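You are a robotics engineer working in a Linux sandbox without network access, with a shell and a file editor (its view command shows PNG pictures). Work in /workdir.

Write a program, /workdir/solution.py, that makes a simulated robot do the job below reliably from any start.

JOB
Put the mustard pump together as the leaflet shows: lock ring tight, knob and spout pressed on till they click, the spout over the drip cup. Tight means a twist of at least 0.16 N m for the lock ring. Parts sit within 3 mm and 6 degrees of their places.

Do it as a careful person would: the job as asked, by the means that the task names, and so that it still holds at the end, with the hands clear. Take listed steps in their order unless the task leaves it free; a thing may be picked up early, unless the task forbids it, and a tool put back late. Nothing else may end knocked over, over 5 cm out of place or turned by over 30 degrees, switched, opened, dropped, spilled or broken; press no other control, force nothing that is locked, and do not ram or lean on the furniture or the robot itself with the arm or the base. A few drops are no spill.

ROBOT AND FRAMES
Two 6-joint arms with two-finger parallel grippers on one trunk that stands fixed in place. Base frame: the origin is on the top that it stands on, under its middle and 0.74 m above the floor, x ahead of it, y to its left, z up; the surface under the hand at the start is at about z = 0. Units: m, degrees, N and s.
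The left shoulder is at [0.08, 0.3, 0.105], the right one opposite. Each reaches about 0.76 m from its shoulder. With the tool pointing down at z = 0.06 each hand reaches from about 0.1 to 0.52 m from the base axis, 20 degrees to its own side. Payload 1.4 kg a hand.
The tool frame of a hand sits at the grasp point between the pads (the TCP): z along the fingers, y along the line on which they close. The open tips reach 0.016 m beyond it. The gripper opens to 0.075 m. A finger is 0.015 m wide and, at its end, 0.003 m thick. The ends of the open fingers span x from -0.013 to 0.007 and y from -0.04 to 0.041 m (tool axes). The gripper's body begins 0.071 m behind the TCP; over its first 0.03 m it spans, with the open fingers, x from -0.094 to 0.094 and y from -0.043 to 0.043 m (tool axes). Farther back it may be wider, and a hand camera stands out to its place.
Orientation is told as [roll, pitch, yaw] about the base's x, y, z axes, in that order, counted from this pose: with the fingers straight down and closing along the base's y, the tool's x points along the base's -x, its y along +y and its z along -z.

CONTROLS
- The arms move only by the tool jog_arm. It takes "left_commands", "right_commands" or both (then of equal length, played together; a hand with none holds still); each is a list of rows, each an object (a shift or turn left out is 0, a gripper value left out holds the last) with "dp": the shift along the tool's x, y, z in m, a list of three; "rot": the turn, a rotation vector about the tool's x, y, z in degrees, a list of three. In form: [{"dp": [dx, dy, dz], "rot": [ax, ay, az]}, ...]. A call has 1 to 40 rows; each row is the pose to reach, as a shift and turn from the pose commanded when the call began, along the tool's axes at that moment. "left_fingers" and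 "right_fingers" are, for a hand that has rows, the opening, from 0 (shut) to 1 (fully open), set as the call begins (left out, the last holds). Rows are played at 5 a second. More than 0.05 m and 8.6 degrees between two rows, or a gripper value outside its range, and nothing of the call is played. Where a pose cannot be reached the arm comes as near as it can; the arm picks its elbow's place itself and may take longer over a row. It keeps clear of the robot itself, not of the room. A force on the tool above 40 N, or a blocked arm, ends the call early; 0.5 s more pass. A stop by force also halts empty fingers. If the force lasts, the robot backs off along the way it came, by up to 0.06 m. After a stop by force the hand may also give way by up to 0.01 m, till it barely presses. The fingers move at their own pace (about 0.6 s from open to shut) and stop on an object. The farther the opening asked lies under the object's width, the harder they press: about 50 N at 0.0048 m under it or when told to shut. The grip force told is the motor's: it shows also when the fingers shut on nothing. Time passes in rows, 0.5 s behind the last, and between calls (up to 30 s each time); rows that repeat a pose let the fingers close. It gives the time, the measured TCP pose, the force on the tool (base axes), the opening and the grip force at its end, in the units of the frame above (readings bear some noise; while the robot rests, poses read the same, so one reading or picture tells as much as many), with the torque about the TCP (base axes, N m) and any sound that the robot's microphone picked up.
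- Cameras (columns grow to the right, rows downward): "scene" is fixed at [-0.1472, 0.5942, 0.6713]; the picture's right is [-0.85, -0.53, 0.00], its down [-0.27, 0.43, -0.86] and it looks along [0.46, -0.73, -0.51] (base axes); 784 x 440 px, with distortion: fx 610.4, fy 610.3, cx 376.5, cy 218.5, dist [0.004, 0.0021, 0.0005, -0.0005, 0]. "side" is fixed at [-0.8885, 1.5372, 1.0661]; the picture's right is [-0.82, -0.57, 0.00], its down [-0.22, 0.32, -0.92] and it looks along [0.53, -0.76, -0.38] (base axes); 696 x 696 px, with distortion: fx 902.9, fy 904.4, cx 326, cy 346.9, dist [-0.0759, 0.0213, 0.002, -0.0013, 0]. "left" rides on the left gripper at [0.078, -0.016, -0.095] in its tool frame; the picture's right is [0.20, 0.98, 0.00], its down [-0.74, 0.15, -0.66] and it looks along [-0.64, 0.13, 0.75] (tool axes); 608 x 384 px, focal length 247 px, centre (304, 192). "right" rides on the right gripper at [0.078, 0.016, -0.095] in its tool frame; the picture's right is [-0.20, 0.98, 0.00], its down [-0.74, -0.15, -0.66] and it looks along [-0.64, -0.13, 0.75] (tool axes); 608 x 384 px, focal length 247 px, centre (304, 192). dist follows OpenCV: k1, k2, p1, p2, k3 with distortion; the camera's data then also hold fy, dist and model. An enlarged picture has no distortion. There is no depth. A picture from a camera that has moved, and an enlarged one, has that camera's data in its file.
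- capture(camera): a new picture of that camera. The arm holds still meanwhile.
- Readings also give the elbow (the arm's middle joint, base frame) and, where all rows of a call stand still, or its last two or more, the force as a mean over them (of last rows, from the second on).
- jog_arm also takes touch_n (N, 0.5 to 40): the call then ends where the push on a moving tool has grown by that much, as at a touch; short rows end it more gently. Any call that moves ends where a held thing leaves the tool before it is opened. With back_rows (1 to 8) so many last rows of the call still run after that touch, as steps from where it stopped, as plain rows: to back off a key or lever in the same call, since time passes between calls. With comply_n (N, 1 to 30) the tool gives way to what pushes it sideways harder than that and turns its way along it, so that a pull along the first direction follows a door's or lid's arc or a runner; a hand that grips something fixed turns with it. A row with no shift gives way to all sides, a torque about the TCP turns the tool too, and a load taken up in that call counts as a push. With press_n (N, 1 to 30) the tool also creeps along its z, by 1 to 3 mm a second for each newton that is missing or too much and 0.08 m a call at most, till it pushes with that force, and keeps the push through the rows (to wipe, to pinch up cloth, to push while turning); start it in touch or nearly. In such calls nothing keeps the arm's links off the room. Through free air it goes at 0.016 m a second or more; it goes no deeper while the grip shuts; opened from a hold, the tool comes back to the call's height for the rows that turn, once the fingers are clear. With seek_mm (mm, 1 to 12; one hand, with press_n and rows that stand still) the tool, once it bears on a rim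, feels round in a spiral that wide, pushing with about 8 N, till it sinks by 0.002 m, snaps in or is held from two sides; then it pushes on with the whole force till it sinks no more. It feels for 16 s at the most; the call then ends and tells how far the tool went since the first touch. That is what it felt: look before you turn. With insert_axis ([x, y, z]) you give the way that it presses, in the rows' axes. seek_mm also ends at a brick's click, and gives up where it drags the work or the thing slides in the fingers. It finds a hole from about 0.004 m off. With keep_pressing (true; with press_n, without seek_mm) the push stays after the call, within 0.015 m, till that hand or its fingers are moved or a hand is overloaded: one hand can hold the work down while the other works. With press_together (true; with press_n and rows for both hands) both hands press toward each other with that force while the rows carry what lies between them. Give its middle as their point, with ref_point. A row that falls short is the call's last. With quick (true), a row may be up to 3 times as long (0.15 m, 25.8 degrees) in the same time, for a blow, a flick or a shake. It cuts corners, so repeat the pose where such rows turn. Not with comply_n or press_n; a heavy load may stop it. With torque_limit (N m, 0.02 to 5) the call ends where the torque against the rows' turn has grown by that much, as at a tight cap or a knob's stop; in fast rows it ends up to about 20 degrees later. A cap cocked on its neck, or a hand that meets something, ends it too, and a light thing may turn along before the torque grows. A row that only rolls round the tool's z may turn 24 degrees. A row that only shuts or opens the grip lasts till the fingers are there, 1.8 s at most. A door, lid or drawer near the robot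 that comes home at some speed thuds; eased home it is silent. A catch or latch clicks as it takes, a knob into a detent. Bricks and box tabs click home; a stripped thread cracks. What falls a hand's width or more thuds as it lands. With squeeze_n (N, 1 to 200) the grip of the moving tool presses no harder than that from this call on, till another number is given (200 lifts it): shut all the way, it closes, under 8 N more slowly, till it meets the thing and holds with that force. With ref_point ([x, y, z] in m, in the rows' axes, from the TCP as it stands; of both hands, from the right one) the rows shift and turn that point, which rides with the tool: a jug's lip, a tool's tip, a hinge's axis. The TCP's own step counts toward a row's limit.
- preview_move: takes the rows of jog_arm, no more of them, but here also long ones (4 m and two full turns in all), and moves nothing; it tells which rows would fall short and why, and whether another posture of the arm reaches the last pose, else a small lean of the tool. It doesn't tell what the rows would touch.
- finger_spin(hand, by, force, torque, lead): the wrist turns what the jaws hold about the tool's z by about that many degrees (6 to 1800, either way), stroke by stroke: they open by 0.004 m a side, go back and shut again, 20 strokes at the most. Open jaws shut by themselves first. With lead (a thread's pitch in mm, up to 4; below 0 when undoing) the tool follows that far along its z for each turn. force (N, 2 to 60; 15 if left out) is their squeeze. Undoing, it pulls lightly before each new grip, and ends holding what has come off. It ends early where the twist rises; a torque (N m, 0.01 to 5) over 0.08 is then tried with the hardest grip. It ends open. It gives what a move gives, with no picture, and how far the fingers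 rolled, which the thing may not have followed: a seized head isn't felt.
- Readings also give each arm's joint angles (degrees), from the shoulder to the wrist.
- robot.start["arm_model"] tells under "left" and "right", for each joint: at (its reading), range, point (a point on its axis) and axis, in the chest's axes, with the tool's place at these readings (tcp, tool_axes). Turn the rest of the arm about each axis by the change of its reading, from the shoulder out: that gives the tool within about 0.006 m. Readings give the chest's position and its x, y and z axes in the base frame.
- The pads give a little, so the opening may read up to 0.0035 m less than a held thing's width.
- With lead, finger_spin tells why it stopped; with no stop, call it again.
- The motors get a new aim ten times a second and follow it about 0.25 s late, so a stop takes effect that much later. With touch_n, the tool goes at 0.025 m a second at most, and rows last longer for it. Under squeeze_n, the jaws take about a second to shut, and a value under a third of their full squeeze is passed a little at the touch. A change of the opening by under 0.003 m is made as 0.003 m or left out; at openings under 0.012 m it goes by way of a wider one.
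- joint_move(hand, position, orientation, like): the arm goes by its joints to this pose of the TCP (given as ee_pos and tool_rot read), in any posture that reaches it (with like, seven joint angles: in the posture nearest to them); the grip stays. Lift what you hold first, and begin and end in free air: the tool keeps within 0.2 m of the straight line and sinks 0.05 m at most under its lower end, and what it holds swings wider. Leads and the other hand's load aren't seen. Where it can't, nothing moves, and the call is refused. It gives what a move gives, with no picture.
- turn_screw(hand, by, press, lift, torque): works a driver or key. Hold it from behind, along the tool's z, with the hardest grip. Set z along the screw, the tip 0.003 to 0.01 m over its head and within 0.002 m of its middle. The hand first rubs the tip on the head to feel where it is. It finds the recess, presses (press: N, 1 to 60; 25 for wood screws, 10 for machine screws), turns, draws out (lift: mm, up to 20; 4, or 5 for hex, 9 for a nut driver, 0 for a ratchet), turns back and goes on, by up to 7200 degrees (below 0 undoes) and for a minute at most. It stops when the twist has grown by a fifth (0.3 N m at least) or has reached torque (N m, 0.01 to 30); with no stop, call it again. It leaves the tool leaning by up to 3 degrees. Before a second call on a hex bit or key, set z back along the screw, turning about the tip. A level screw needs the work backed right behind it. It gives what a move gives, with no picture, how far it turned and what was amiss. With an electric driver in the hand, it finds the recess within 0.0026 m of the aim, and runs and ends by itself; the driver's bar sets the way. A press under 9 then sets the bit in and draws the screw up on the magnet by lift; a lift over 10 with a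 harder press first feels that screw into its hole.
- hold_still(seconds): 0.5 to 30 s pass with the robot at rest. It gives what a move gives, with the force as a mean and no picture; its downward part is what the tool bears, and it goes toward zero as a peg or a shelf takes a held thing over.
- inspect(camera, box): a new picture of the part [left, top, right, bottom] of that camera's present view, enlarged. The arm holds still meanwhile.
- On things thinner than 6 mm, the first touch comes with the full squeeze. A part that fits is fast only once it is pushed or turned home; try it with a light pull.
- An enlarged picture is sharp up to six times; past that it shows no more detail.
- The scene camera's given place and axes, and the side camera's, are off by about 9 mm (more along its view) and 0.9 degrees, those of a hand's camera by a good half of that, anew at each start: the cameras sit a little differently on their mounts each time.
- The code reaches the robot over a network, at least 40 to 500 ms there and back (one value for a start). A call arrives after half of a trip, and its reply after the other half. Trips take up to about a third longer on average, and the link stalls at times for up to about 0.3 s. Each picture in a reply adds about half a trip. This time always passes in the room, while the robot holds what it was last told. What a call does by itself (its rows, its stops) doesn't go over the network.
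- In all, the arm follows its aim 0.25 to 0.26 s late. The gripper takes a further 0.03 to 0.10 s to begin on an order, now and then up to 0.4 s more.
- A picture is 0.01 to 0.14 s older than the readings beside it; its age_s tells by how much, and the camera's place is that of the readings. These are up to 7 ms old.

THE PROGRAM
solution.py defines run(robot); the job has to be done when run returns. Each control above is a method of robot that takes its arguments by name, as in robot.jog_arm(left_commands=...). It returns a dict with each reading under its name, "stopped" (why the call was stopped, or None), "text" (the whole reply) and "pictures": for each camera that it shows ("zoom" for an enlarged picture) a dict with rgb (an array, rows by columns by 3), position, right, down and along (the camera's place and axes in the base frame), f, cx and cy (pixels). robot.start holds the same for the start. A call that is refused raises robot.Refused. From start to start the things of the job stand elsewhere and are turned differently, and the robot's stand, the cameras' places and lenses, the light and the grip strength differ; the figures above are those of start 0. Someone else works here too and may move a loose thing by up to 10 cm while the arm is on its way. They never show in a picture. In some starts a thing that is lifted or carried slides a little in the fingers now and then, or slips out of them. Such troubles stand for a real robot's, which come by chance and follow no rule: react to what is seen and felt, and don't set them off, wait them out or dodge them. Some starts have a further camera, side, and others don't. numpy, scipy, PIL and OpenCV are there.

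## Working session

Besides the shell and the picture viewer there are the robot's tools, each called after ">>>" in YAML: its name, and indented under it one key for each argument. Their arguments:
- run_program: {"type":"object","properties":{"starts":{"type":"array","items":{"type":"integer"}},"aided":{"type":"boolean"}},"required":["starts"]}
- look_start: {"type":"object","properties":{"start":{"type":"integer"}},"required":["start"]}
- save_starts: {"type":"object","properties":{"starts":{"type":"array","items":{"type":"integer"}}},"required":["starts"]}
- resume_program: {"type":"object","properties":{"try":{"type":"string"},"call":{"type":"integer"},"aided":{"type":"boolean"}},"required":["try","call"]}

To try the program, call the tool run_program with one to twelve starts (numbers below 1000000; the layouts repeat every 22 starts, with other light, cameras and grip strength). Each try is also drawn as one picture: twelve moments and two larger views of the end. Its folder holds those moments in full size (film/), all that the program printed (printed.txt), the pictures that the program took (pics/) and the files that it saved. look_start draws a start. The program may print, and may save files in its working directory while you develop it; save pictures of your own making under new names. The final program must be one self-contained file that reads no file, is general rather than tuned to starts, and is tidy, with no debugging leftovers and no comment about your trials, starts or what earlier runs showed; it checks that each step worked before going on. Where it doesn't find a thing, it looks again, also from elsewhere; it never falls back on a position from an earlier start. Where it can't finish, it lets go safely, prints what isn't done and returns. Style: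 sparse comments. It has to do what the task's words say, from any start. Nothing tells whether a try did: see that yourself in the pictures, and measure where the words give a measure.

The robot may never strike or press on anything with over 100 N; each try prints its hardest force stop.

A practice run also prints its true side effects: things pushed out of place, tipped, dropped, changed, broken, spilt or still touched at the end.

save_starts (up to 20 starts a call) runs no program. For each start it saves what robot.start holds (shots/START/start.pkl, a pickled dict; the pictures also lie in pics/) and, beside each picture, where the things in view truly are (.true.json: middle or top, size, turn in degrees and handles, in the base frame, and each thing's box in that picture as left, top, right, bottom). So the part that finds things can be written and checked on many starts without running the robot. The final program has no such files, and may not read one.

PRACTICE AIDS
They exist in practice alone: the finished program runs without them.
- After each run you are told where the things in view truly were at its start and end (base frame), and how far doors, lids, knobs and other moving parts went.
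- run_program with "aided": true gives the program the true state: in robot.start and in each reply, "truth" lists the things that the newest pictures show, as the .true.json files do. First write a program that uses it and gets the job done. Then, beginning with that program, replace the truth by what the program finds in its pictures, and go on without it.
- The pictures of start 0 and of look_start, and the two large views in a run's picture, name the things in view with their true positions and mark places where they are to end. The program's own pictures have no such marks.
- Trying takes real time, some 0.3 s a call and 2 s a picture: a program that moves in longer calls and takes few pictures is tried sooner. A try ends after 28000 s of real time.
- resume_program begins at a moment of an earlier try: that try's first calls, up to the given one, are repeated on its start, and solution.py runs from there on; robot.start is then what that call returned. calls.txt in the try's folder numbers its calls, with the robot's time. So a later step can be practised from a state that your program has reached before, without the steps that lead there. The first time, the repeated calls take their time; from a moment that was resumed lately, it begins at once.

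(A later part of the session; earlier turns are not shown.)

```bash
cd /workdir && cat src/g_motion.py
```

```text
# ---------------------------------------------------------------- moving

STIFFNESS = np.array([80, 80, 80, 10, 10, 10])
FRICTION = np.array([0.25, 0.65, 0.85, 0.95, 0.5, 0.55]) * DEG
JOINT_WEIGHTS = np.array([1, 1, 1, 0.7, 0.5, 0.4])
OPENING, APPROACH = 0.075, 0.05
RAISED, REST = np.array([[0, -25, 85, 60, 90, 0], [-40, 15, 65, 60, 90, 0]]) * DEG


def read_tool(reply, hand):
    R = Rotation.from_euler("xyz", reply[hand + "_tool_rot"], degrees=True).as_matrix()
    return pose(R, np.array(reply[hand + "_ee_pos"])) @ DOWN


def softness(hand, q):
    """How far the tool yields to each newton from below."""
    X = forward(hand, q[..., None, :] + np.eye(7, 6, -1) * 1e-5)[..., :3, 3]
    J = (X[..., 1:, :] - X[..., :1, :]) / 1e-5
    return length((J * J[..., 2:] / STIFFNESS[:, None]).sum(-2))


class Arm:
    def __init__(self, room, hand):
        self.room, self.hand, self.camera = room, hand, hand + " camera"
        self.aim, self.adrift, self.held, self.hold, self.gap = self.q, True, None, None, OPENING
        self.bend, self.offset, self.lead, self.friction = np.zeros(6), np.zeros(6), np.zeros(6), FRICTION

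    @property
    def q(self):
        return self.room.belief.q[self.hand]

    @property
    def other(self):
        return next(arm for arm in self.room.arms if arm is not self)

    def tool(self, q=None):
        return forward(self.hand, (self.q if q is None else q) + self.room.belief.joint_error(self.hand))

    def carried(self, name):
        """The pose in the tool's frame of something that rides on it."""
        return inv(self.tool()) @ self.room.belief.pose(name)

    def solve(self, T):
        """Joint angles for tool poses, and how far they keep from the arm's limits."""
        q, left = inverse(self.hand, T)
        q = q - self.room.belief.joint_error(self.hand)
        return q, np.minimum(np.minimum(q - LIMITS[0], LIMITS[1] - q).min(-1), (left - 0.004) * 8)

    def load(self):
        return np.zeros((0, 4)) if self.held is None else moved(self.carried(self.held), self.held.balls)

    def cloud(self, q=None, gap=None):
        q = self.q if q is None else q
        hand = moved(self.tool(q), hand_balls(self.hand, gap or self.gap, False))
        return Cloud(np.vstack([hand, arm_balls(self.hand, q)])), np.eye(4)

    def solids(self, T=None, gap=None):
        """The hand's exact shape at a tool pose; where none is given, as it is now and with the arm."""
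        arm = [] if T is not None else [(Cloud(arm_balls(self.hand, self.q)), np.eye(4))]
        T, gap = self.tool() if T is None else T, self.gap if gap is None else gap
        body = Cloud(hand_balls(self.hand, gap)[-len(BODY_BALLS):])
        return [(FINGERS[side], T @ shift([0, side * gap / 2, 0])) for side in (1, -1)] + [(body, T)] + arm

    def room_left(self, qs, things, gap=None, fine=False, load=np.zeros((0, 4))):
        """The least gap between the arm and the things, or the arm itself, at each set of joint angles."""
        gap, T = self.gap if gap is None else gap, self.tool(qs)
        arm = arm_balls(self.hand, qs + self.room.belief.joint_error(self.hand))
        rough = moved(T, np.vstack([hand_balls(self.hand, gap, False), load]))
        own = (length(rough[:, ::2, None, :3] - arm[:, None, :6, :3]) - rough[:, ::2, None, 3]).min((1, 2))
        own = 2 * (own - 0.035) if fine else np.where(own > 0.033, np.inf, own - 0.033)
        hand = moved(T, np.vstack([hand_balls(self.hand, gap), load])) if fine else rough
        return np.min([clearance(things, hand, hollow=not fine), clearance(things, arm), clearance(GUARDS, rough), own], axis=0)

    def give(self, q, push):
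        """How far the soft joints yield to the load's weight and to a push down through it."""
        if self.held is None:
            return np.zeros(6)
        point = apply(self.carried(self.held), self.held.shape.centre[None] * [[1, 1, 1], [0, 0, 1]])
        forces = self.held.weight, -push
        return sum(jacobian(self.hand, q, p)[2] * f for p, f in zip(point, forces)) / STIFFNESS

    def anchor(self):
        """Commands the pose that the arm is in, so that the pose from which rows count is known."""
        robot, last = self.room.robot, self.room.last
        self.aim, self.bend = inverse(self.hand, read_tool(last, self.hand))[0] - self.offset, np.zeros(6)
        with suppress(robot.Refused):
            self.room.read(robot.joint_move(hand=self.hand, position=last[self.hand + "_ee_pos"],
                                            orientation=last[self.hand + "_tool_rot"], like=last[self.hand + "_joint angles"]))
            self.adrift = False

    def play(self, aims, push=0, **options):
        """Plays rows of joint angles, ending with a push in N. Gives the last reply."""
        if self.adrift:
            self.anchor()
        if "fingers" in options:
            options[self.hand + "_fingers"] = float(np.clip(options.pop("fingers") / OPENING, 0, 1))
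        bend, at = self.give(aims[-1], push), self.aim + self.offset + self.bend
        share = ramp(np.arange(1, len(aims) + 1), 0, max(len(aims) - 3, 1))[:, None]
        way = np.vstack([at, aims + self.offset + self.bend + share * (bend - self.bend)])
        pieces = (self.strides(way) * 0.8).astype(int) + 1
        rows = np.vstack([np.linspace(a, b, n + 1)[1:] for a, b, n in zip(way, way[1:], pieces)])
        for chunk in np.array_split(rows, (len(rows) + 39) // 40):
            steps, at = untwist(inv(forward(self.hand, at)) @ forward(self.hand, chunk)), chunk[-1]
            options[self.hand + "_commands"] = [{"dp": s[:3].tolist(), "rot": (s[3:] / DEG).tolist()} for s in steps]
            reply = self.room.read(self.room.robot.jog_arm(**options))
            if reply["stopped"] or "out of reach" in reply["text"]:
                self.aim, self.adrift = self.q, True
                raise Stopped("the %s arm was stopped: %s" % (self.hand, reply["stopped"] or "out of reach"))
        self.aim, self.bend = aims[-1], bend
        return reply

    def follow(self, qs, dwell=2, **options):
        """Plays a way with each joint led by its friction, and comes to rest at its end."""
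        qs, at, self.lead, leads = np.vstack([qs, [qs[-1]] * dwell]), self.q, np.zeros(6), []
        for q in np.vstack([qs[1:], qs[-1]]):
            moving = np.abs(q - at) > 0.1 * DEG
            self.lead, at = np.where(moving, np.sign(q - at), self.lead), np.where(moving, q, at)
            leads.append(self.lead * self.friction)
        return self.play(np.vstack([qs + leads, qs[-1]]), **options)

    def strides(self, qs):
        """The steps between joint angles, in rows at full pace."""
        T = forward(self.hand, qs)
        step = untwist(inv(T[:-1]) @ T[1:])
        return np.max([length(step[:, :3]) / 0.035, length(step[:, 3:]) / (6 * DEG),
                       np.abs(np.diff(qs, axis=0)).max(1) / (8 * DEG)], axis=0)

    def rows(self, corners, pace=1.0, things=()):
        """Rows through the corners that start and end gently and go slowly close to the things."""
        way = [self.aim] + list(corners)
        fine = np.vstack([way[0]] + [np.linspace(a, b, 41)[1:] for a, b in zip(way, way[1:])])
        care = np.interp(self.room_left(fine[1:], things, load=self.load()), [0.005, 0.03], [3.5, 1])
        s = np.r_[0, np.cumsum(self.strides(fine) * care + 1e-9)] / pace
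        n = int(s[-1]) + 3
        speed = np.minimum(np.minimum(np.arange(1, n + 1), np.arange(n, 0, -1)), 2.5)
        at = np.cumsum(speed) / speed.sum() * s[-1]
        return np.stack([np.interp(at, s, joint) for joint in fine.T], -1)

    def waypoints(self, ends, count):
        """Random postures: some between the ends and lifted, some with the tool drawn away from an end."""
        rng = self.room.rng
        lifted = ends[0] + rng.choice([0, 0, 0.3, 0.5, 0.7, 1, 1], (count, 1)) * (ends[1] - ends[0])
        lifted[:, 1:4] += rng.uniform(0, 1, (count, 1)) * (RAISED - lifted)[:, 1:4]
        lifted += rng.normal(size=lifted.shape) * rng.uniform(0, 25 * DEG, (count, 1))
        up, back, aside = rng.uniform(0, 0.16, (3, count)) * (rng.random((3, count)) < 0.7)
        T = shift(0.3 * aside[:, None] * rng.normal(size=(count, 3))) @ raised(drawn_back(self.tool(ends[0]), back), up)
        return np.vstack([lifted, self.solve(T)[0]]).clip(LIMITS[0] + 3 * DEG, LIMITS[1] - 3 * DEG)

    def route(self, goal, things, gap):
        """Corners of a free way through the joints' space, from two trees that grow towards each other."""
        load, ends, wanted = self.load(), np.array([self.q, goal]), 0.025
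        tight = self.room_left(ends, things, gap, load=load) - 0.002
        steps = lambda a, b, size: np.linspace(a, b, int(np.abs(a - b).max() / (size * DEG)) + 3)

        def free(qs):
            away = length(self.tool(qs)[:, None, :3, 3] - self.tool(ends)[:, :3, 3])
            need = (tight + 0.2 * (away - 0.04).clip(0) * (away / 0.15).clip(0, 1)).min(1).clip(None, wanted)
            return self.room_left(qs, things, gap, load=load) >= need

        def shortened(way):
            way = np.vstack([steps(a, b, 20)[1:] for a, b in zip(way, way[1:])])
            corners, at = [self.q], -1
            while at < len(way) - 1:
                at = next((k for k in range(len(way) - 1, at + 1, -1) if free(steps(corners[-1], way[k], 2)).all()), at + 1)
                corners.append(way[at])
            return corners[1:]

        if tight[1] < -0.015:
            return None
        if free(steps(*ends, 2)).all():
            return [goal]
        trees = [[self.q]], [[goal]]
        for k, wanted in enumerate(np.interp(np.arange(60), [20, 60], [0.025, 0.012])):
            mine, others = trees[k % 2], trees[1 - k % 2]
            tips, far = (np.array([way[-1] for way in tree]) for tree in (mine, others))
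            apart = cdist(tips * JOINT_WEIGHTS, far * JOINT_WEIGHTS) * self.room.rng.uniform(1, 2, (len(tips), len(far)))
            near, meet = np.unravel_index(np.argsort(apart, axis=None)[:8], apart.shape)
            aims = np.vstack([far[meet], self.waypoints(ends[::1 - k % 2 * 2], 12)])
            near = np.r_[near, cdist(aims[len(near):] * JOINT_WEIGHTS, tips * JOINT_WEIGHTS).argmin(1)]
            lines = [steps(tips[n], aim, 2.5) for n, aim in zip(near, aims)]
            oks = np.split(free(np.vstack(lines)), np.cumsum([len(line) for line in lines])[:-1])
            for i, (n, line, ok) in enumerate(zip(near, lines, oks)):
                if ok.all() and i < len(meet):
                    return shortened((mine[n] + others[meet[i]][::-1])[::1 - k % 2 * 2])
                reach = len(ok) - 1 if ok.all() else int(0.8 * ok.argmin())
                if reach > 1:
                    mine.append(mine[n] + [line[reach]])
        return None

    def travel(self, goal, fingers=None):
        """Goes to joint angles round whatever is in the way. An empty hand may open or close meanwhile."""
        gap = self.gap if fingers is None else max(self.gap, fingers)
        if np.abs(goal - self.q).max() < 0.5 * DEG and abs(self.gap - (fingers or self.gap)) < 3 * MM:
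            return
        things = lambda: self.room.things(self.held) + [self.other.cloud()]
        shared, alone = (self.room_left(goal[None], some, gap, load=self.load())[0] for some in ([self.other.cloud()], []))
        corners = self.route(goal, things(), gap) if shared >= min(alone, 0.015) else None
        if corners is None and self.other.held is None and not self.other.parked():
            self.other.park()
            corners = self.route(goal, things(), gap)
        if corners is None:
            raise NoWay("no free way for the %s arm" % self.hand)
        self.follow(self.rows(corners, 0.8 if self.held else 1.0, things()), 4, **({} if fingers is None else {"fingers": fingers}))
        if length((self.tool() - self.tool(goal))[:3, 3]) > 0.03:
            raise Failed("the %s arm fell short" % self.hand)
        self.learn(0.6)

    def learn(self, share):
        """Puts the last move's miss down partly to a lasting offset and partly to friction."""
        miss = self.q - self.aim
        if np.abs(miss).max() > 5 * DEG:
            return
        offset = np.clip(self.offset - share * miss, -2.5 * DEG, 2.5 * DEG)
        self.aim, self.offset = self.aim + self.offset - offset, offset
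        self.friction = np.clip(0.95 * self.friction + 0.05 * FRICTION - 0.3 * self.lead * miss.clip(-FRICTION, FRICTION),
                                0.7 * FRICTION, 1.7 * FRICTION)

    def relax(self):
        """Stops pressing on anything, and forgets the offsets that a blocked move may have taught."""
        self.aim, self.offset, self.friction = self.aim + self.offset, np.zeros(6), FRICTION
        self.play([self.q] * 2)

    def parked(self):
        return np.abs(self.q - REST).max() < 6 * DEG

    def park(self):
        if not self.parked():
            self.travel(REST)

    def line(self, T, step=0.01):
        """Joint angles along a straight way of the tool from its aim to T."""
        start = self.tool(self.aim)
        d = untwist(inv(start) @ T)
        n = int(max(length(d[:3]), length(d[3:]) * 0.15) / step) + 1
        return self.solve(start @ twist(np.linspace(0, 1, n + 1)[1:, None] * d))[0].clip(*LIMITS)

    def glide(self, T, step=0.01, **options):
        return self.follow(self.line(T, step), **options)

    def settle(self, T, within=1.0 * MM, tries=3, step=0.008, point=np.zeros(3)):
        """Brings the tool to rest at T. Gives how far a point of it is off."""
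        for _ in range(tries):
            self.glide(T, step)
            self.learn(0.4)
            off = length((self.tool() - T)[:3] @ np.r_[point, 1])
            if off < within:
                break
        return off

    def grip(self, gap, squeeze=200):
        self.play([self.aim] * 5, fingers=gap, squeeze_n=squeeze)

    def let_go(self):
        """Eases off, opens and draws back."""
        self.play([self.q])
        self.grip(min(max(self.hold.loose, self.gap + 0.008 * (self.gap < self.hold.open - 3 * MM)), OPENING))
        self.held = None
        self.glide(drawn_back(self.tool(), APPROACH), 0.007)
```

```bash
cd /workdir && cat src/k_job.py
```

```text
# ---------------------------------------------------------------- the job

class Job:
    def __init__(self, robot):
        self.room = Room(robot)
        self.plan, self.finder = Planner(self.room), Finder(self.room)
        self.seated, self.snapped = [], []

    def holder(self, part):
        return next((arm for arm in self.room.arms if arm.held is part), None)

    def bases(self):
        return ["well"] + [base for base in (LID, BARREL, PLUNGER) if base in self.seated]

    def site(self, part, top):
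        """The corners of a box round where a part goes in."""
        goal = self.plan.goal(part)
        below = goal[:3, 3] + grid((-0.04, 0.04), (-0.04, 0.04), part.entry - 0.035)
        return np.vstack([self.room.around(part, raised(goal, top)), self.room.around("well") if part is LID else below])

    def height(self, part):
        return ((self.room.pose(part) - self.plan.goal(part)) @ np.r_[part.shape.centre, 1])[2]

    def aside(self, part):
        return apart(part, self.room.pose(part), raised(self.plan.goal(part), self.height(part)))

    def over_pump(self, part):
        return part in self.room.belief and self.aside(part) < 0.03 and self.height(part) < part.entry + 0.06

    # ------------------------------------------------------------ measuring

    def check_well(self, pics, least=0.42):
        fits = [self.room.observe(pic, name) for pic in pics for name in self.bases()]
        if sum(fit.count for fit in fits) > 100 and not any(fit.score > least and fit.count > 20 for fit in fits):
            raise Shifted("the well is not where it was")

    def look_about(self, arm):
        """Sets a hand right by the board before it goes down, and makes sure that the well has stayed."""
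        self.room.register(self.room.picture(arm.camera))
        self.check_well([self.room.picture("scene", self.room.around("well"))], 0.3)

    def gauge(self, cameras, part, points=None):
        """Measures a part with each camera and, where points give the view, the pump too. Gives in how many it was seen."""
        room, arm = self.room, self.holder(part)
        pics = [room.picture(camera, room.around(part) if points is None else points) for camera in cameras]
        if points is not None:
            self.check_well(pics)
        if arm and arm.camera in cameras:
            self.catch_slip(arm, [pic for pic in pics if pic.camera == arm.camera or part is SPRING])
        return sum(room.observe(pic, part).good for pic in pics)

    def catch_slip(self, arm, pics):
        """Looks whether the held part has slid or turned between the pads."""
        room, part = self.room, arm.held
        for pic in pics:
            pic.T = room.pose(pic.camera)
        T, screens = room.pose(part), room.screens(part)
        fit = lambda T, mm, deg: fit_pose(part.shape, T, pics, doubt_of(
            part, T, (mm, 0.7, mm), (0.7, deg, 0.7), arm.tool(), arm.hold.frame[:3, 3]), screens, slack=0.7 * MM)
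        down = -T[:3, 2] if part is SPRING else -EZ
        same = fit(T, 1, 1)
        slid = max((fit(shift(k * PITCH * down) @ T, 3, 5) for k in range(-1, 4)), key=Fit.merit)
        move, rise = untwist(inv(T) @ slid.T), (slid.T - T)[2] @ arm.hold.frame[:, 3]
        better = slid.merit() - same.merit() > 0.04 + 0.12 * ramp(rise, 3 * MM, 7 * MM)
        if better and slid.score > 0.45 and move @ slid.info @ move > 40:
            room.hang(part, arm.hand, slid.T, (2, 0.5, 2), (0.7, 2, 0.7), arm.tool())
        else:
            room.loosen(part, (0.4, 0.1, 0.4), (0.1, 0.5, 0.1), arm.tool())

    def recheck(self, part, cameras, doubt):
        """Measures a part on the pump anew. Gives in how many pictures it was seen."""
        self.room.loosen_well(doubt, doubt)
        self.room.loosen(part, (0.5 * doubt, 0.5 * doubt, 2 * doubt), doubt)
        return self.gauge(cameras, part, self.site(part, 0.01))

    def peer_in(self, arm, part):
        """Looks down the barrel for a part. Tells whether it is there."""
        room, seat, outer = self.room, self.plan.goal(BALL), ("board", "well", LID) + HIDDEN
        mouth = room.pose(BARREL)[:3, 3] + grid((-0.02, 0.02), (-0.02, 0.02), 0.128)
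        room.post(arm, apply(seat, BALL.balls[::4, :3]), without=outer, height=(89, 90), distance=(0.22, 0.32))
        room.hang(part, "well", self.plan.goal(part), (2, 2, 1), 1)
        pic = room.picture(arm.camera, mouth)
        for name in (LID, BARREL):
            room.observe(pic, name)
        return room.observe(pic, part, without=outer).good

    # ------------------------------------------------------------ taking and leaving

    def grasp(self, arm, part, hold, G):
        room, giver = self.room, self.holder(part)
        at = lambda back: drawn_back(room.pose(part) @ G, back)
        upright = not giver and np.sin(lean(room.pose(part))) < 0.05

        def look(*cameras):
            if not any(self.gauge([camera], part) for camera in cameras):
                raise Failed("the %s is not where it was" % part.name)

        arm.travel(arm.solve(at(APPROACH))[0], hold.open)
        arm.hold = hold
        if not giver:
            self.look_about(arm)
        room.loosen(part, (2, 2, 0.3 if upright else 1), (0.5, 0.5, 2) if upright else 2)
        look(arm.camera)
        self.gauge(["scene"], part)
        if not giver and np.isinf(self.plan.picking(arm, part, hold, at(0)[None], 2 * MM)[0]):
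            raise Failed("the %s lies otherwise than it seemed" % part.name)
        arm.settle(at(0.025), tries=1)
        look(arm.camera, "scene")
        for _ in range(3):
            arm.settle(at(0), step=0.005, tries=2)
            self.gauge([arm.camera], part)
            miss = length((arm.tool() - at(0))[:3, 3])
            if miss < (1.3 if part is BALL else 2) * MM:
                break
        if miss > 6 * MM:
            raise Failed("the hand does not get to the " + part.name)
        if hold.width < 0.013 and not (upright or giver):
            arm.glide(raised(arm.tool(), -3 * MM))
        arm.grip(0, part.squeeze)
        for _ in range(2):
            if part is BALL and arm.gap > hold.width + 0.7 * MM:  # the tips have caught its stand
                arm.grip(hold.loose)
                arm.settle(raised(arm.tool(), 2.5 * MM), tries=2)
                arm.grip(0, part.squeeze)
        if not -4 * MM < arm.gap - hold.width < 1.5 * MM:
            raise Failed("the grip missed the " + part.name)
        H = arm.carried(part)
        centre, axis = (H @ hold.frame)[:3, 3], (H @ hold.frame)[:3, 2]
        H = shift(-centre[1] * EY) @ about(centre, swing(axis, unit(axis * [1, 0, 1]))) @ H
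        room.hang(part, arm.hand, arm.tool() @ H, (1.5, 0.5, 1.5), (1, 2, 1), arm.tool())
        arm.held, self.plan.failures = part, Counter()

    def pick(self, part):
        for self.plan.leeway in (0, 2 * MM, 4 * MM):
            cost, *grip = self.plan.first_grip(part)
            if np.isfinite(cost):
                break
        else:
            raise Failed("no grip for the " + part.name)
        arm, hold, G = grip
        self.plan.tried.append(self.room.pose(part) @ G)
        self.grasp(arm, part, hold, G)
        self.lift(arm, 0.045)
        self.gauge([arm.camera], part)

    def lift(self, arm, least):
        """Lifts the held part straight up, and out of the pump if it is in it."""
        part = arm.held
        out = part.entry + 0.012 - self.height(part) if self.over_pump(part) else 0
        arm.glide(raised(arm.tool(), max(out, least)), 0.004)

    def hand_over(self, arm, part, T, hold, G):
        arm.travel(arm.solve(T @ inv(arm.carried(part)))[0])
        self.gauge([arm.camera, "scene"], part)
        taking = moved(self.room.pose(part) @ G, hand_balls(arm.other.hand, hold.open))
        if clearance(arm.solids(), taking[None])[0] > 4 * MM:
            self.grasp(arm.other, part, hold, G)
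            arm.let_go()
            self.gauge([arm.other.camera], part)

    def put_down(self, arm, part, T):
        room, place = self.room, inv(self.room.pose("board")) @ T
        tool = lambda height: raised(room.pose("board") @ place, height) @ inv(arm.carried(part))
        arm.travel(arm.solve(tool(0.035))[0])
        self.look_about(arm)
        self.gauge([arm.camera, "scene"], part)
        arm.settle(tool(0.008), tries=2)
        arm.glide(tool(-0.003), 0.002)
        room.hang(part, "board", room.pose("board") @ place, (3, 3, 0.5), (0.5, 0.5, 3))
        arm.let_go()

    # ------------------------------------------------------------ fitting

    def place(self, arm, part, spin, drop):
        room, watcher = self.room, arm.other
        hover = max(part.entry, drop) + 0.006
        tool = lambda height: raised(self.plan.goal(part), height) @ spin @ inv(arm.carried(part))
        arm.travel(arm.solve(tool(hover + 0.02))[0])
        sweep = [arm.cloud(arm.solve(T)[0]) for T in (tool(drop), drawn_back(tool(drop), APPROACH))]
        cameras = [arm.camera, watcher.camera, "scene"]
        eyes = [room.pose(camera)[:3, 3] for camera in cameras[:2 if self.plan.failures["place"] else 1]]
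        room.post(watcher, self.site(part, hover), sweep, eyes, self.seated + [part])
        room.loosen_well(1, 1)
        seen = self.gauge(cameras, part, self.site(part, hover + 0.02))
        for _ in range(4 if seen else 0):
            arm.settle(tool(hover), 0.7 * MM, point=arm.carried(part)[:3, 3])
            seen = self.gauge(cameras[:2], part, self.site(part, hover))
            if seen and self.aside(part) < 1.2 * MM:
                break
        if not seen:
            raise Failed("the %s is not seen in the hand" % part.name)
        cost, drops = self.plan.placing(arm, part, arm.hold, spin[None] @ inv(arm.carried(part)), 3 * MM)
        if np.isinf(cost[0]) or self.aside(part) > 5 * MM:
            raise Failed("the %s can't be set in as it is held" % part.name)
        room.heard = ""
        if not self.lower(arm, part, tool, max(drop, drops[0])):
            raise Failed("the %s does not go in" % part.name)
        if part in SNAPS:
            self.press(arm, part)
        fallen = raised(self.plan.goal(part), part.drops[0] * (part is RING))
        room.hang(part, "well", fallen if part.drops[0] else raised(room.pose(part), -self.height(part)), 1, 1)
        arm.let_go()
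        seen = self.peer_in(arm, part) if part in HIDDEN else self.recheck(part, cameras, 1.5)
        if not (seen and self.sits(part)):
            raise Failed("the %s is not seen in its place" % part.name)

    def lower(self, arm, part, tool, end):
        """Lowers a part in stages, feeling round where it catches. Tells whether it got down to end."""
        bottom, enough = (end, end + 0.006) if end else (-0.004, part.entry / 2)
        a = np.linspace(0, 5 * np.pi, 30)
        r = np.interp(a, [0, 4 * np.pi, 5 * np.pi], [0.001, 0.0045, 0])
        spiral, level = shift(np.c_[r * np.cos(a), r * np.sin(a), 0 * a]), max(part.entry - 0.007, bottom)
        soft, shove = softness(arm.hand, arm.q), 0
        while True:
            before = self.height(part)
            arm.glide(tool(level), 0.002)
            if self.height(part) > max(level + 0.004, enough):
                lag = np.clip(4 * soft, 0.004, 0.008)
                arm.follow(arm.solve(spiral @ tool(max(self.height(part) - lag, bottom) - shove))[0])
            if level <= bottom and self.height(part) <= enough:
                return True
            if self.height(part) > max(before - 0.002, enough):
                if shove:
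                    return False
                shove = 2 * soft
            level = max(self.height(part) - 0.016, bottom) - shove

    def press(self, arm, part):
        """Presses the held part harder and harder, and then rocks it, till it clicks."""
        room, start = self.room, arm.tool()
        level = lambda: raised(start, (arm.tool() - start)[2, 3])
        a = np.linspace(0, 4 * np.pi, 17)
        rock = about(room.pose(part)[:3, 3], turn(EX, DEG * np.sin(a)) @ turn(EY, DEG * np.sin(a / 2)))
        for push, way in [(push, rock[:1]) for push in range(5, 27, 3)] + [(20, rock)]:
            if not room.clicked():
                with suppress(Stopped):
                    arm.follow(arm.solve(way @ level())[0], push=push)
        arm.glide(level())
        if room.clicked():
            self.snapped.append(part)

    def screw(self, part):
        """Turns a part down stroke by stroke till it bears the twist."""
        room, hold = self.room, part.holds[0]
        arm, G, angle = self.plan.stroke(part)
        upright = lambda: raised(self.plan.goal(part), self.height(part))
        arc = lambda a, b, step: np.linspace(a, b, int(abs(b - a) / (step * DEG)) + 2)[1:]
        sweep = lambda a, b: arm.follow(arm.solve(upright() @ turn(EZ, arc(a, b, 6)) @ G)[0])
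        at, tight = -angle / 2, False
        arm.other.park()
        arm.travel(arm.solve(drawn_back(upright() @ turn(EZ, at) @ G, APPROACH))[0], hold.loose)
        arm.hold = hold
        self.recheck(part, [arm.camera, "scene"], 1.5)
        arm.glide(upright() @ turn(EZ, at) @ G, 0.005)
        for _ in range(int(5 * 2 * np.pi / angle)):
            sweep(at, 0)
            self.recheck(part, [arm.camera], 0.5)
            arm.settle(upright() @ G, 1.5 * MM, tries=2)
            arm.grip(0, 18)
            start, axis, angles = arm.tool(), upright()[:3, 3], arc(0, -angle, 4)
            way = raised(about(axis, turn(EZ, angles)) @ start, angles / (2 * np.pi) * THREAD - 1 * MM)
            try:
                arm.follow(arm.solve(way)[0], torque_limit=0.22)
            except Stopped:
                tight = self.bears_twist(arm, axis)
            at = wrap(heading(arm.tool() @ inv(start)) + angle / 2) - angle / 2
            arm.play([arm.q])
            arm.grip(hold.loose)
            room.hang(part, "well", raised(upright(), max(at / (2 * np.pi) * THREAD, -self.height(part))), 0.5, 0.3)
            if tight:
                break
        sweep(at, -angle / 2)
        arm.glide(drawn_back(arm.tool(), APPROACH), 0.007)
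        if not (tight and self.recheck(part, [arm.camera, "scene"], 1.5) and self.height(part) < 3 * MM):
            self.plan.failures["screw"] += 1
            raise Failed("the %s is not down and tight" % part.name)

    def bears_twist(self, arm, axis):
        """Whether the part stands the twist that is asked and, on top of it, the joints' friction."""
        arm.grip(0, 30 + 10 * self.plan.failures["screw"])
        start = arm.tool()
        return any(arm.glide(about(axis, turn(EZ, -angle * DEG)) @ start)[arm.hand + "_torque"][2] > 0.4
                   for angle in range(2, 13))

    def sits(self, part):
        """Whether a part that no hand holds is in its place, or ready to be screwed down."""
        if part in SNAPS:
            return part in self.snapped and self.aside(part) < 6 * MM
        return self.aside(part) < part.slack[0] and self.height(part) < part.slack[1]

    def step(self, part):
        arm = self.holder(part)
        if arm:
            G = inv(arm.carried(part))
            cost, name, *how = self.plan.onward(arm, part, arm.hold, G, 1.5 * MM)
            if np.isinf(cost) or self.plan.failures[name] > 2:
                return self.lay_aside(arm)
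            try:
                getattr(self, name)(arm, part, *how)
            except Failed:
                self.plan.failures[name] += 1
                raise
        elif part not in self.room.belief:
            self.finder.search([part])
        elif self.sits(part):
            if part is RING:
                self.screw(part)
            self.seated.append(part)
        else:
            self.pick(part)

    def lay_aside(self, arm):
        """Puts the held part down in a pose in which it rests, or else as it hangs from the fingers."""
        part, G = arm.held, inv(arm.carried(arm.held))
        cost, *place = self.plan.putting_down(arm, part, arm.hold, G, 12)
        if np.isinf(cost):
            T = DOWN @ inv(G)
            T = self.plan.free_places(part, raised(T, max(-moved(T, part.balls)[:, 2].min(), 0.02)))
            cost, *place = cheapest(zip(self.plan.picking(arm, part, arm.hold, T @ G), T))
        if np.isinf(cost):
            raise Failed("no place to put the %s down" % part.name)
        self.put_down(arm, part, *place)

    # ------------------------------------------------------------ troubles

    def free_hands(self):
        """Takes the hands out of whatever they are close to."""
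        for arm in self.room.arms:
            arm.relax()
            if arm.held and arm.gap < arm.hold.width - 5 * MM:
                self.room.hang(arm.held, "well", self.room.pose(arm.held), 3, 3)
                arm.held = None
            if arm.held:
                self.lift(arm, 0.01)
            elif arm.hold and arm.room_left(arm.q[None], self.room.things() + [arm.other.cloud()])[0] < 0.01:
                arm.let_go()

    def find_again(self, part):
        """Looks for a part on the pump, if it was last there, and else round about."""
        room, near = self.room, self.over_pump(part)
        arm = room.arms[1]
        if near and part not in HIDDEN:
            for height in (part.drops[0], part.entry):
                room.hang(part, "well", raised(self.plan.goal(part), height), 3, 3)
                room.post(arm, self.site(part, height), beside=[room.pose("scene")[:3, 3]], without=self.seated + [part])
                arm.other.park()
                if self.recheck(part, [arm.camera, "scene"], 2):
                    return
        elif near and self.peer_in(arm, part):
            return
        elif not near and part in room.belief:
            room.loosen(part, (3, 3, 0.5), (0.5, 0.5, 3))
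            arm = min(room.arms, key=lambda arm: length((arm.tool() - room.pose(part))[:3, 3]))
            if room.observe(room.picture(arm.camera, room.around(part)), part, least=0.7, searches=2).good:
                return
        self.finder.search([part])

    def recover(self, part, trouble):
        print("Trying the %s again: %s" % (part.name, trouble))
        self.free_hands()
        if isinstance(trouble, Shifted):
            self.finder.find_well()
        if not self.holder(part):
            self.find_again(part)

    def fit(self, part):
        self.plan.tried, trouble = [], None
        for _ in range(24):
            try:
                if trouble:
                    self.recover(part, trouble)
                trouble = None
                self.step(part)
            except Lost:
                raise
            except (Failed, self.room.robot.Refused) as error:
                trouble = error
            if part in self.seated:
                return
        raise trouble or Failed("the %s does not stay in its place" % part.name)

    def withdraw(self):
        """Puts down what is held and takes the arms away."""
        for arm in self.room.arms:
            with suppress(Failed, self.room.robot.Refused):
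                self.free_hands()
                if arm.held:
                    self.lay_aside(arm)
            with suppress(Failed, self.room.robot.Refused):
                arm.park()

    def take_stock(self):
        """Finds the parts. One that doesn't show yet is sought again when its turn comes."""
        for _ in range(3):
            with suppress(Failed, self.room.robot.Refused):
                self.finder.search(PARTS, self.room.calibrate())
            if not self.room.wary:
                return
        raise Failed("the arms can't look round")

    def assemble(self):
        self.take_stock()
        for part in PARTS:
            self.fit(part)


def run(robot):
    job = Job(robot)
    try:
        job.assemble()
    except (Failed, robot.Refused) as error:
        print("Gave up:", error)
    job.withdraw()
    left = [part.name for part in PARTS if part not in job.seated]
    print("Not fitted: " + ", ".join(left) if left else "The pump is put together.")
```

```bash
cd /workdir && awk 'length>132' solution.py | wc -l; python3 -m pyflakes solution.py 2>&1 | head; grep -n "open(\|pickle\|truth\|import " solution.py; cp solution.py tmp/cand_066.py; md5sum solution.py
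```

```text
3
python3.13: No module named pyflakes
6:from collections import Counter
7:from contextlib import suppress
8:from functools import cache
10:import cv2
11:import numpy as np
12:from scipy.ndimage import gaussian_filter, gaussian_filter1d, maximum_filter
13:from scipy.spatial import ConvexHull
14:from scipy.spatial.distance import cdist
15:from scipy.spatial.transform import Rotation
d807f5d4ce8859d88504dd5762ebf729  solution.py
```

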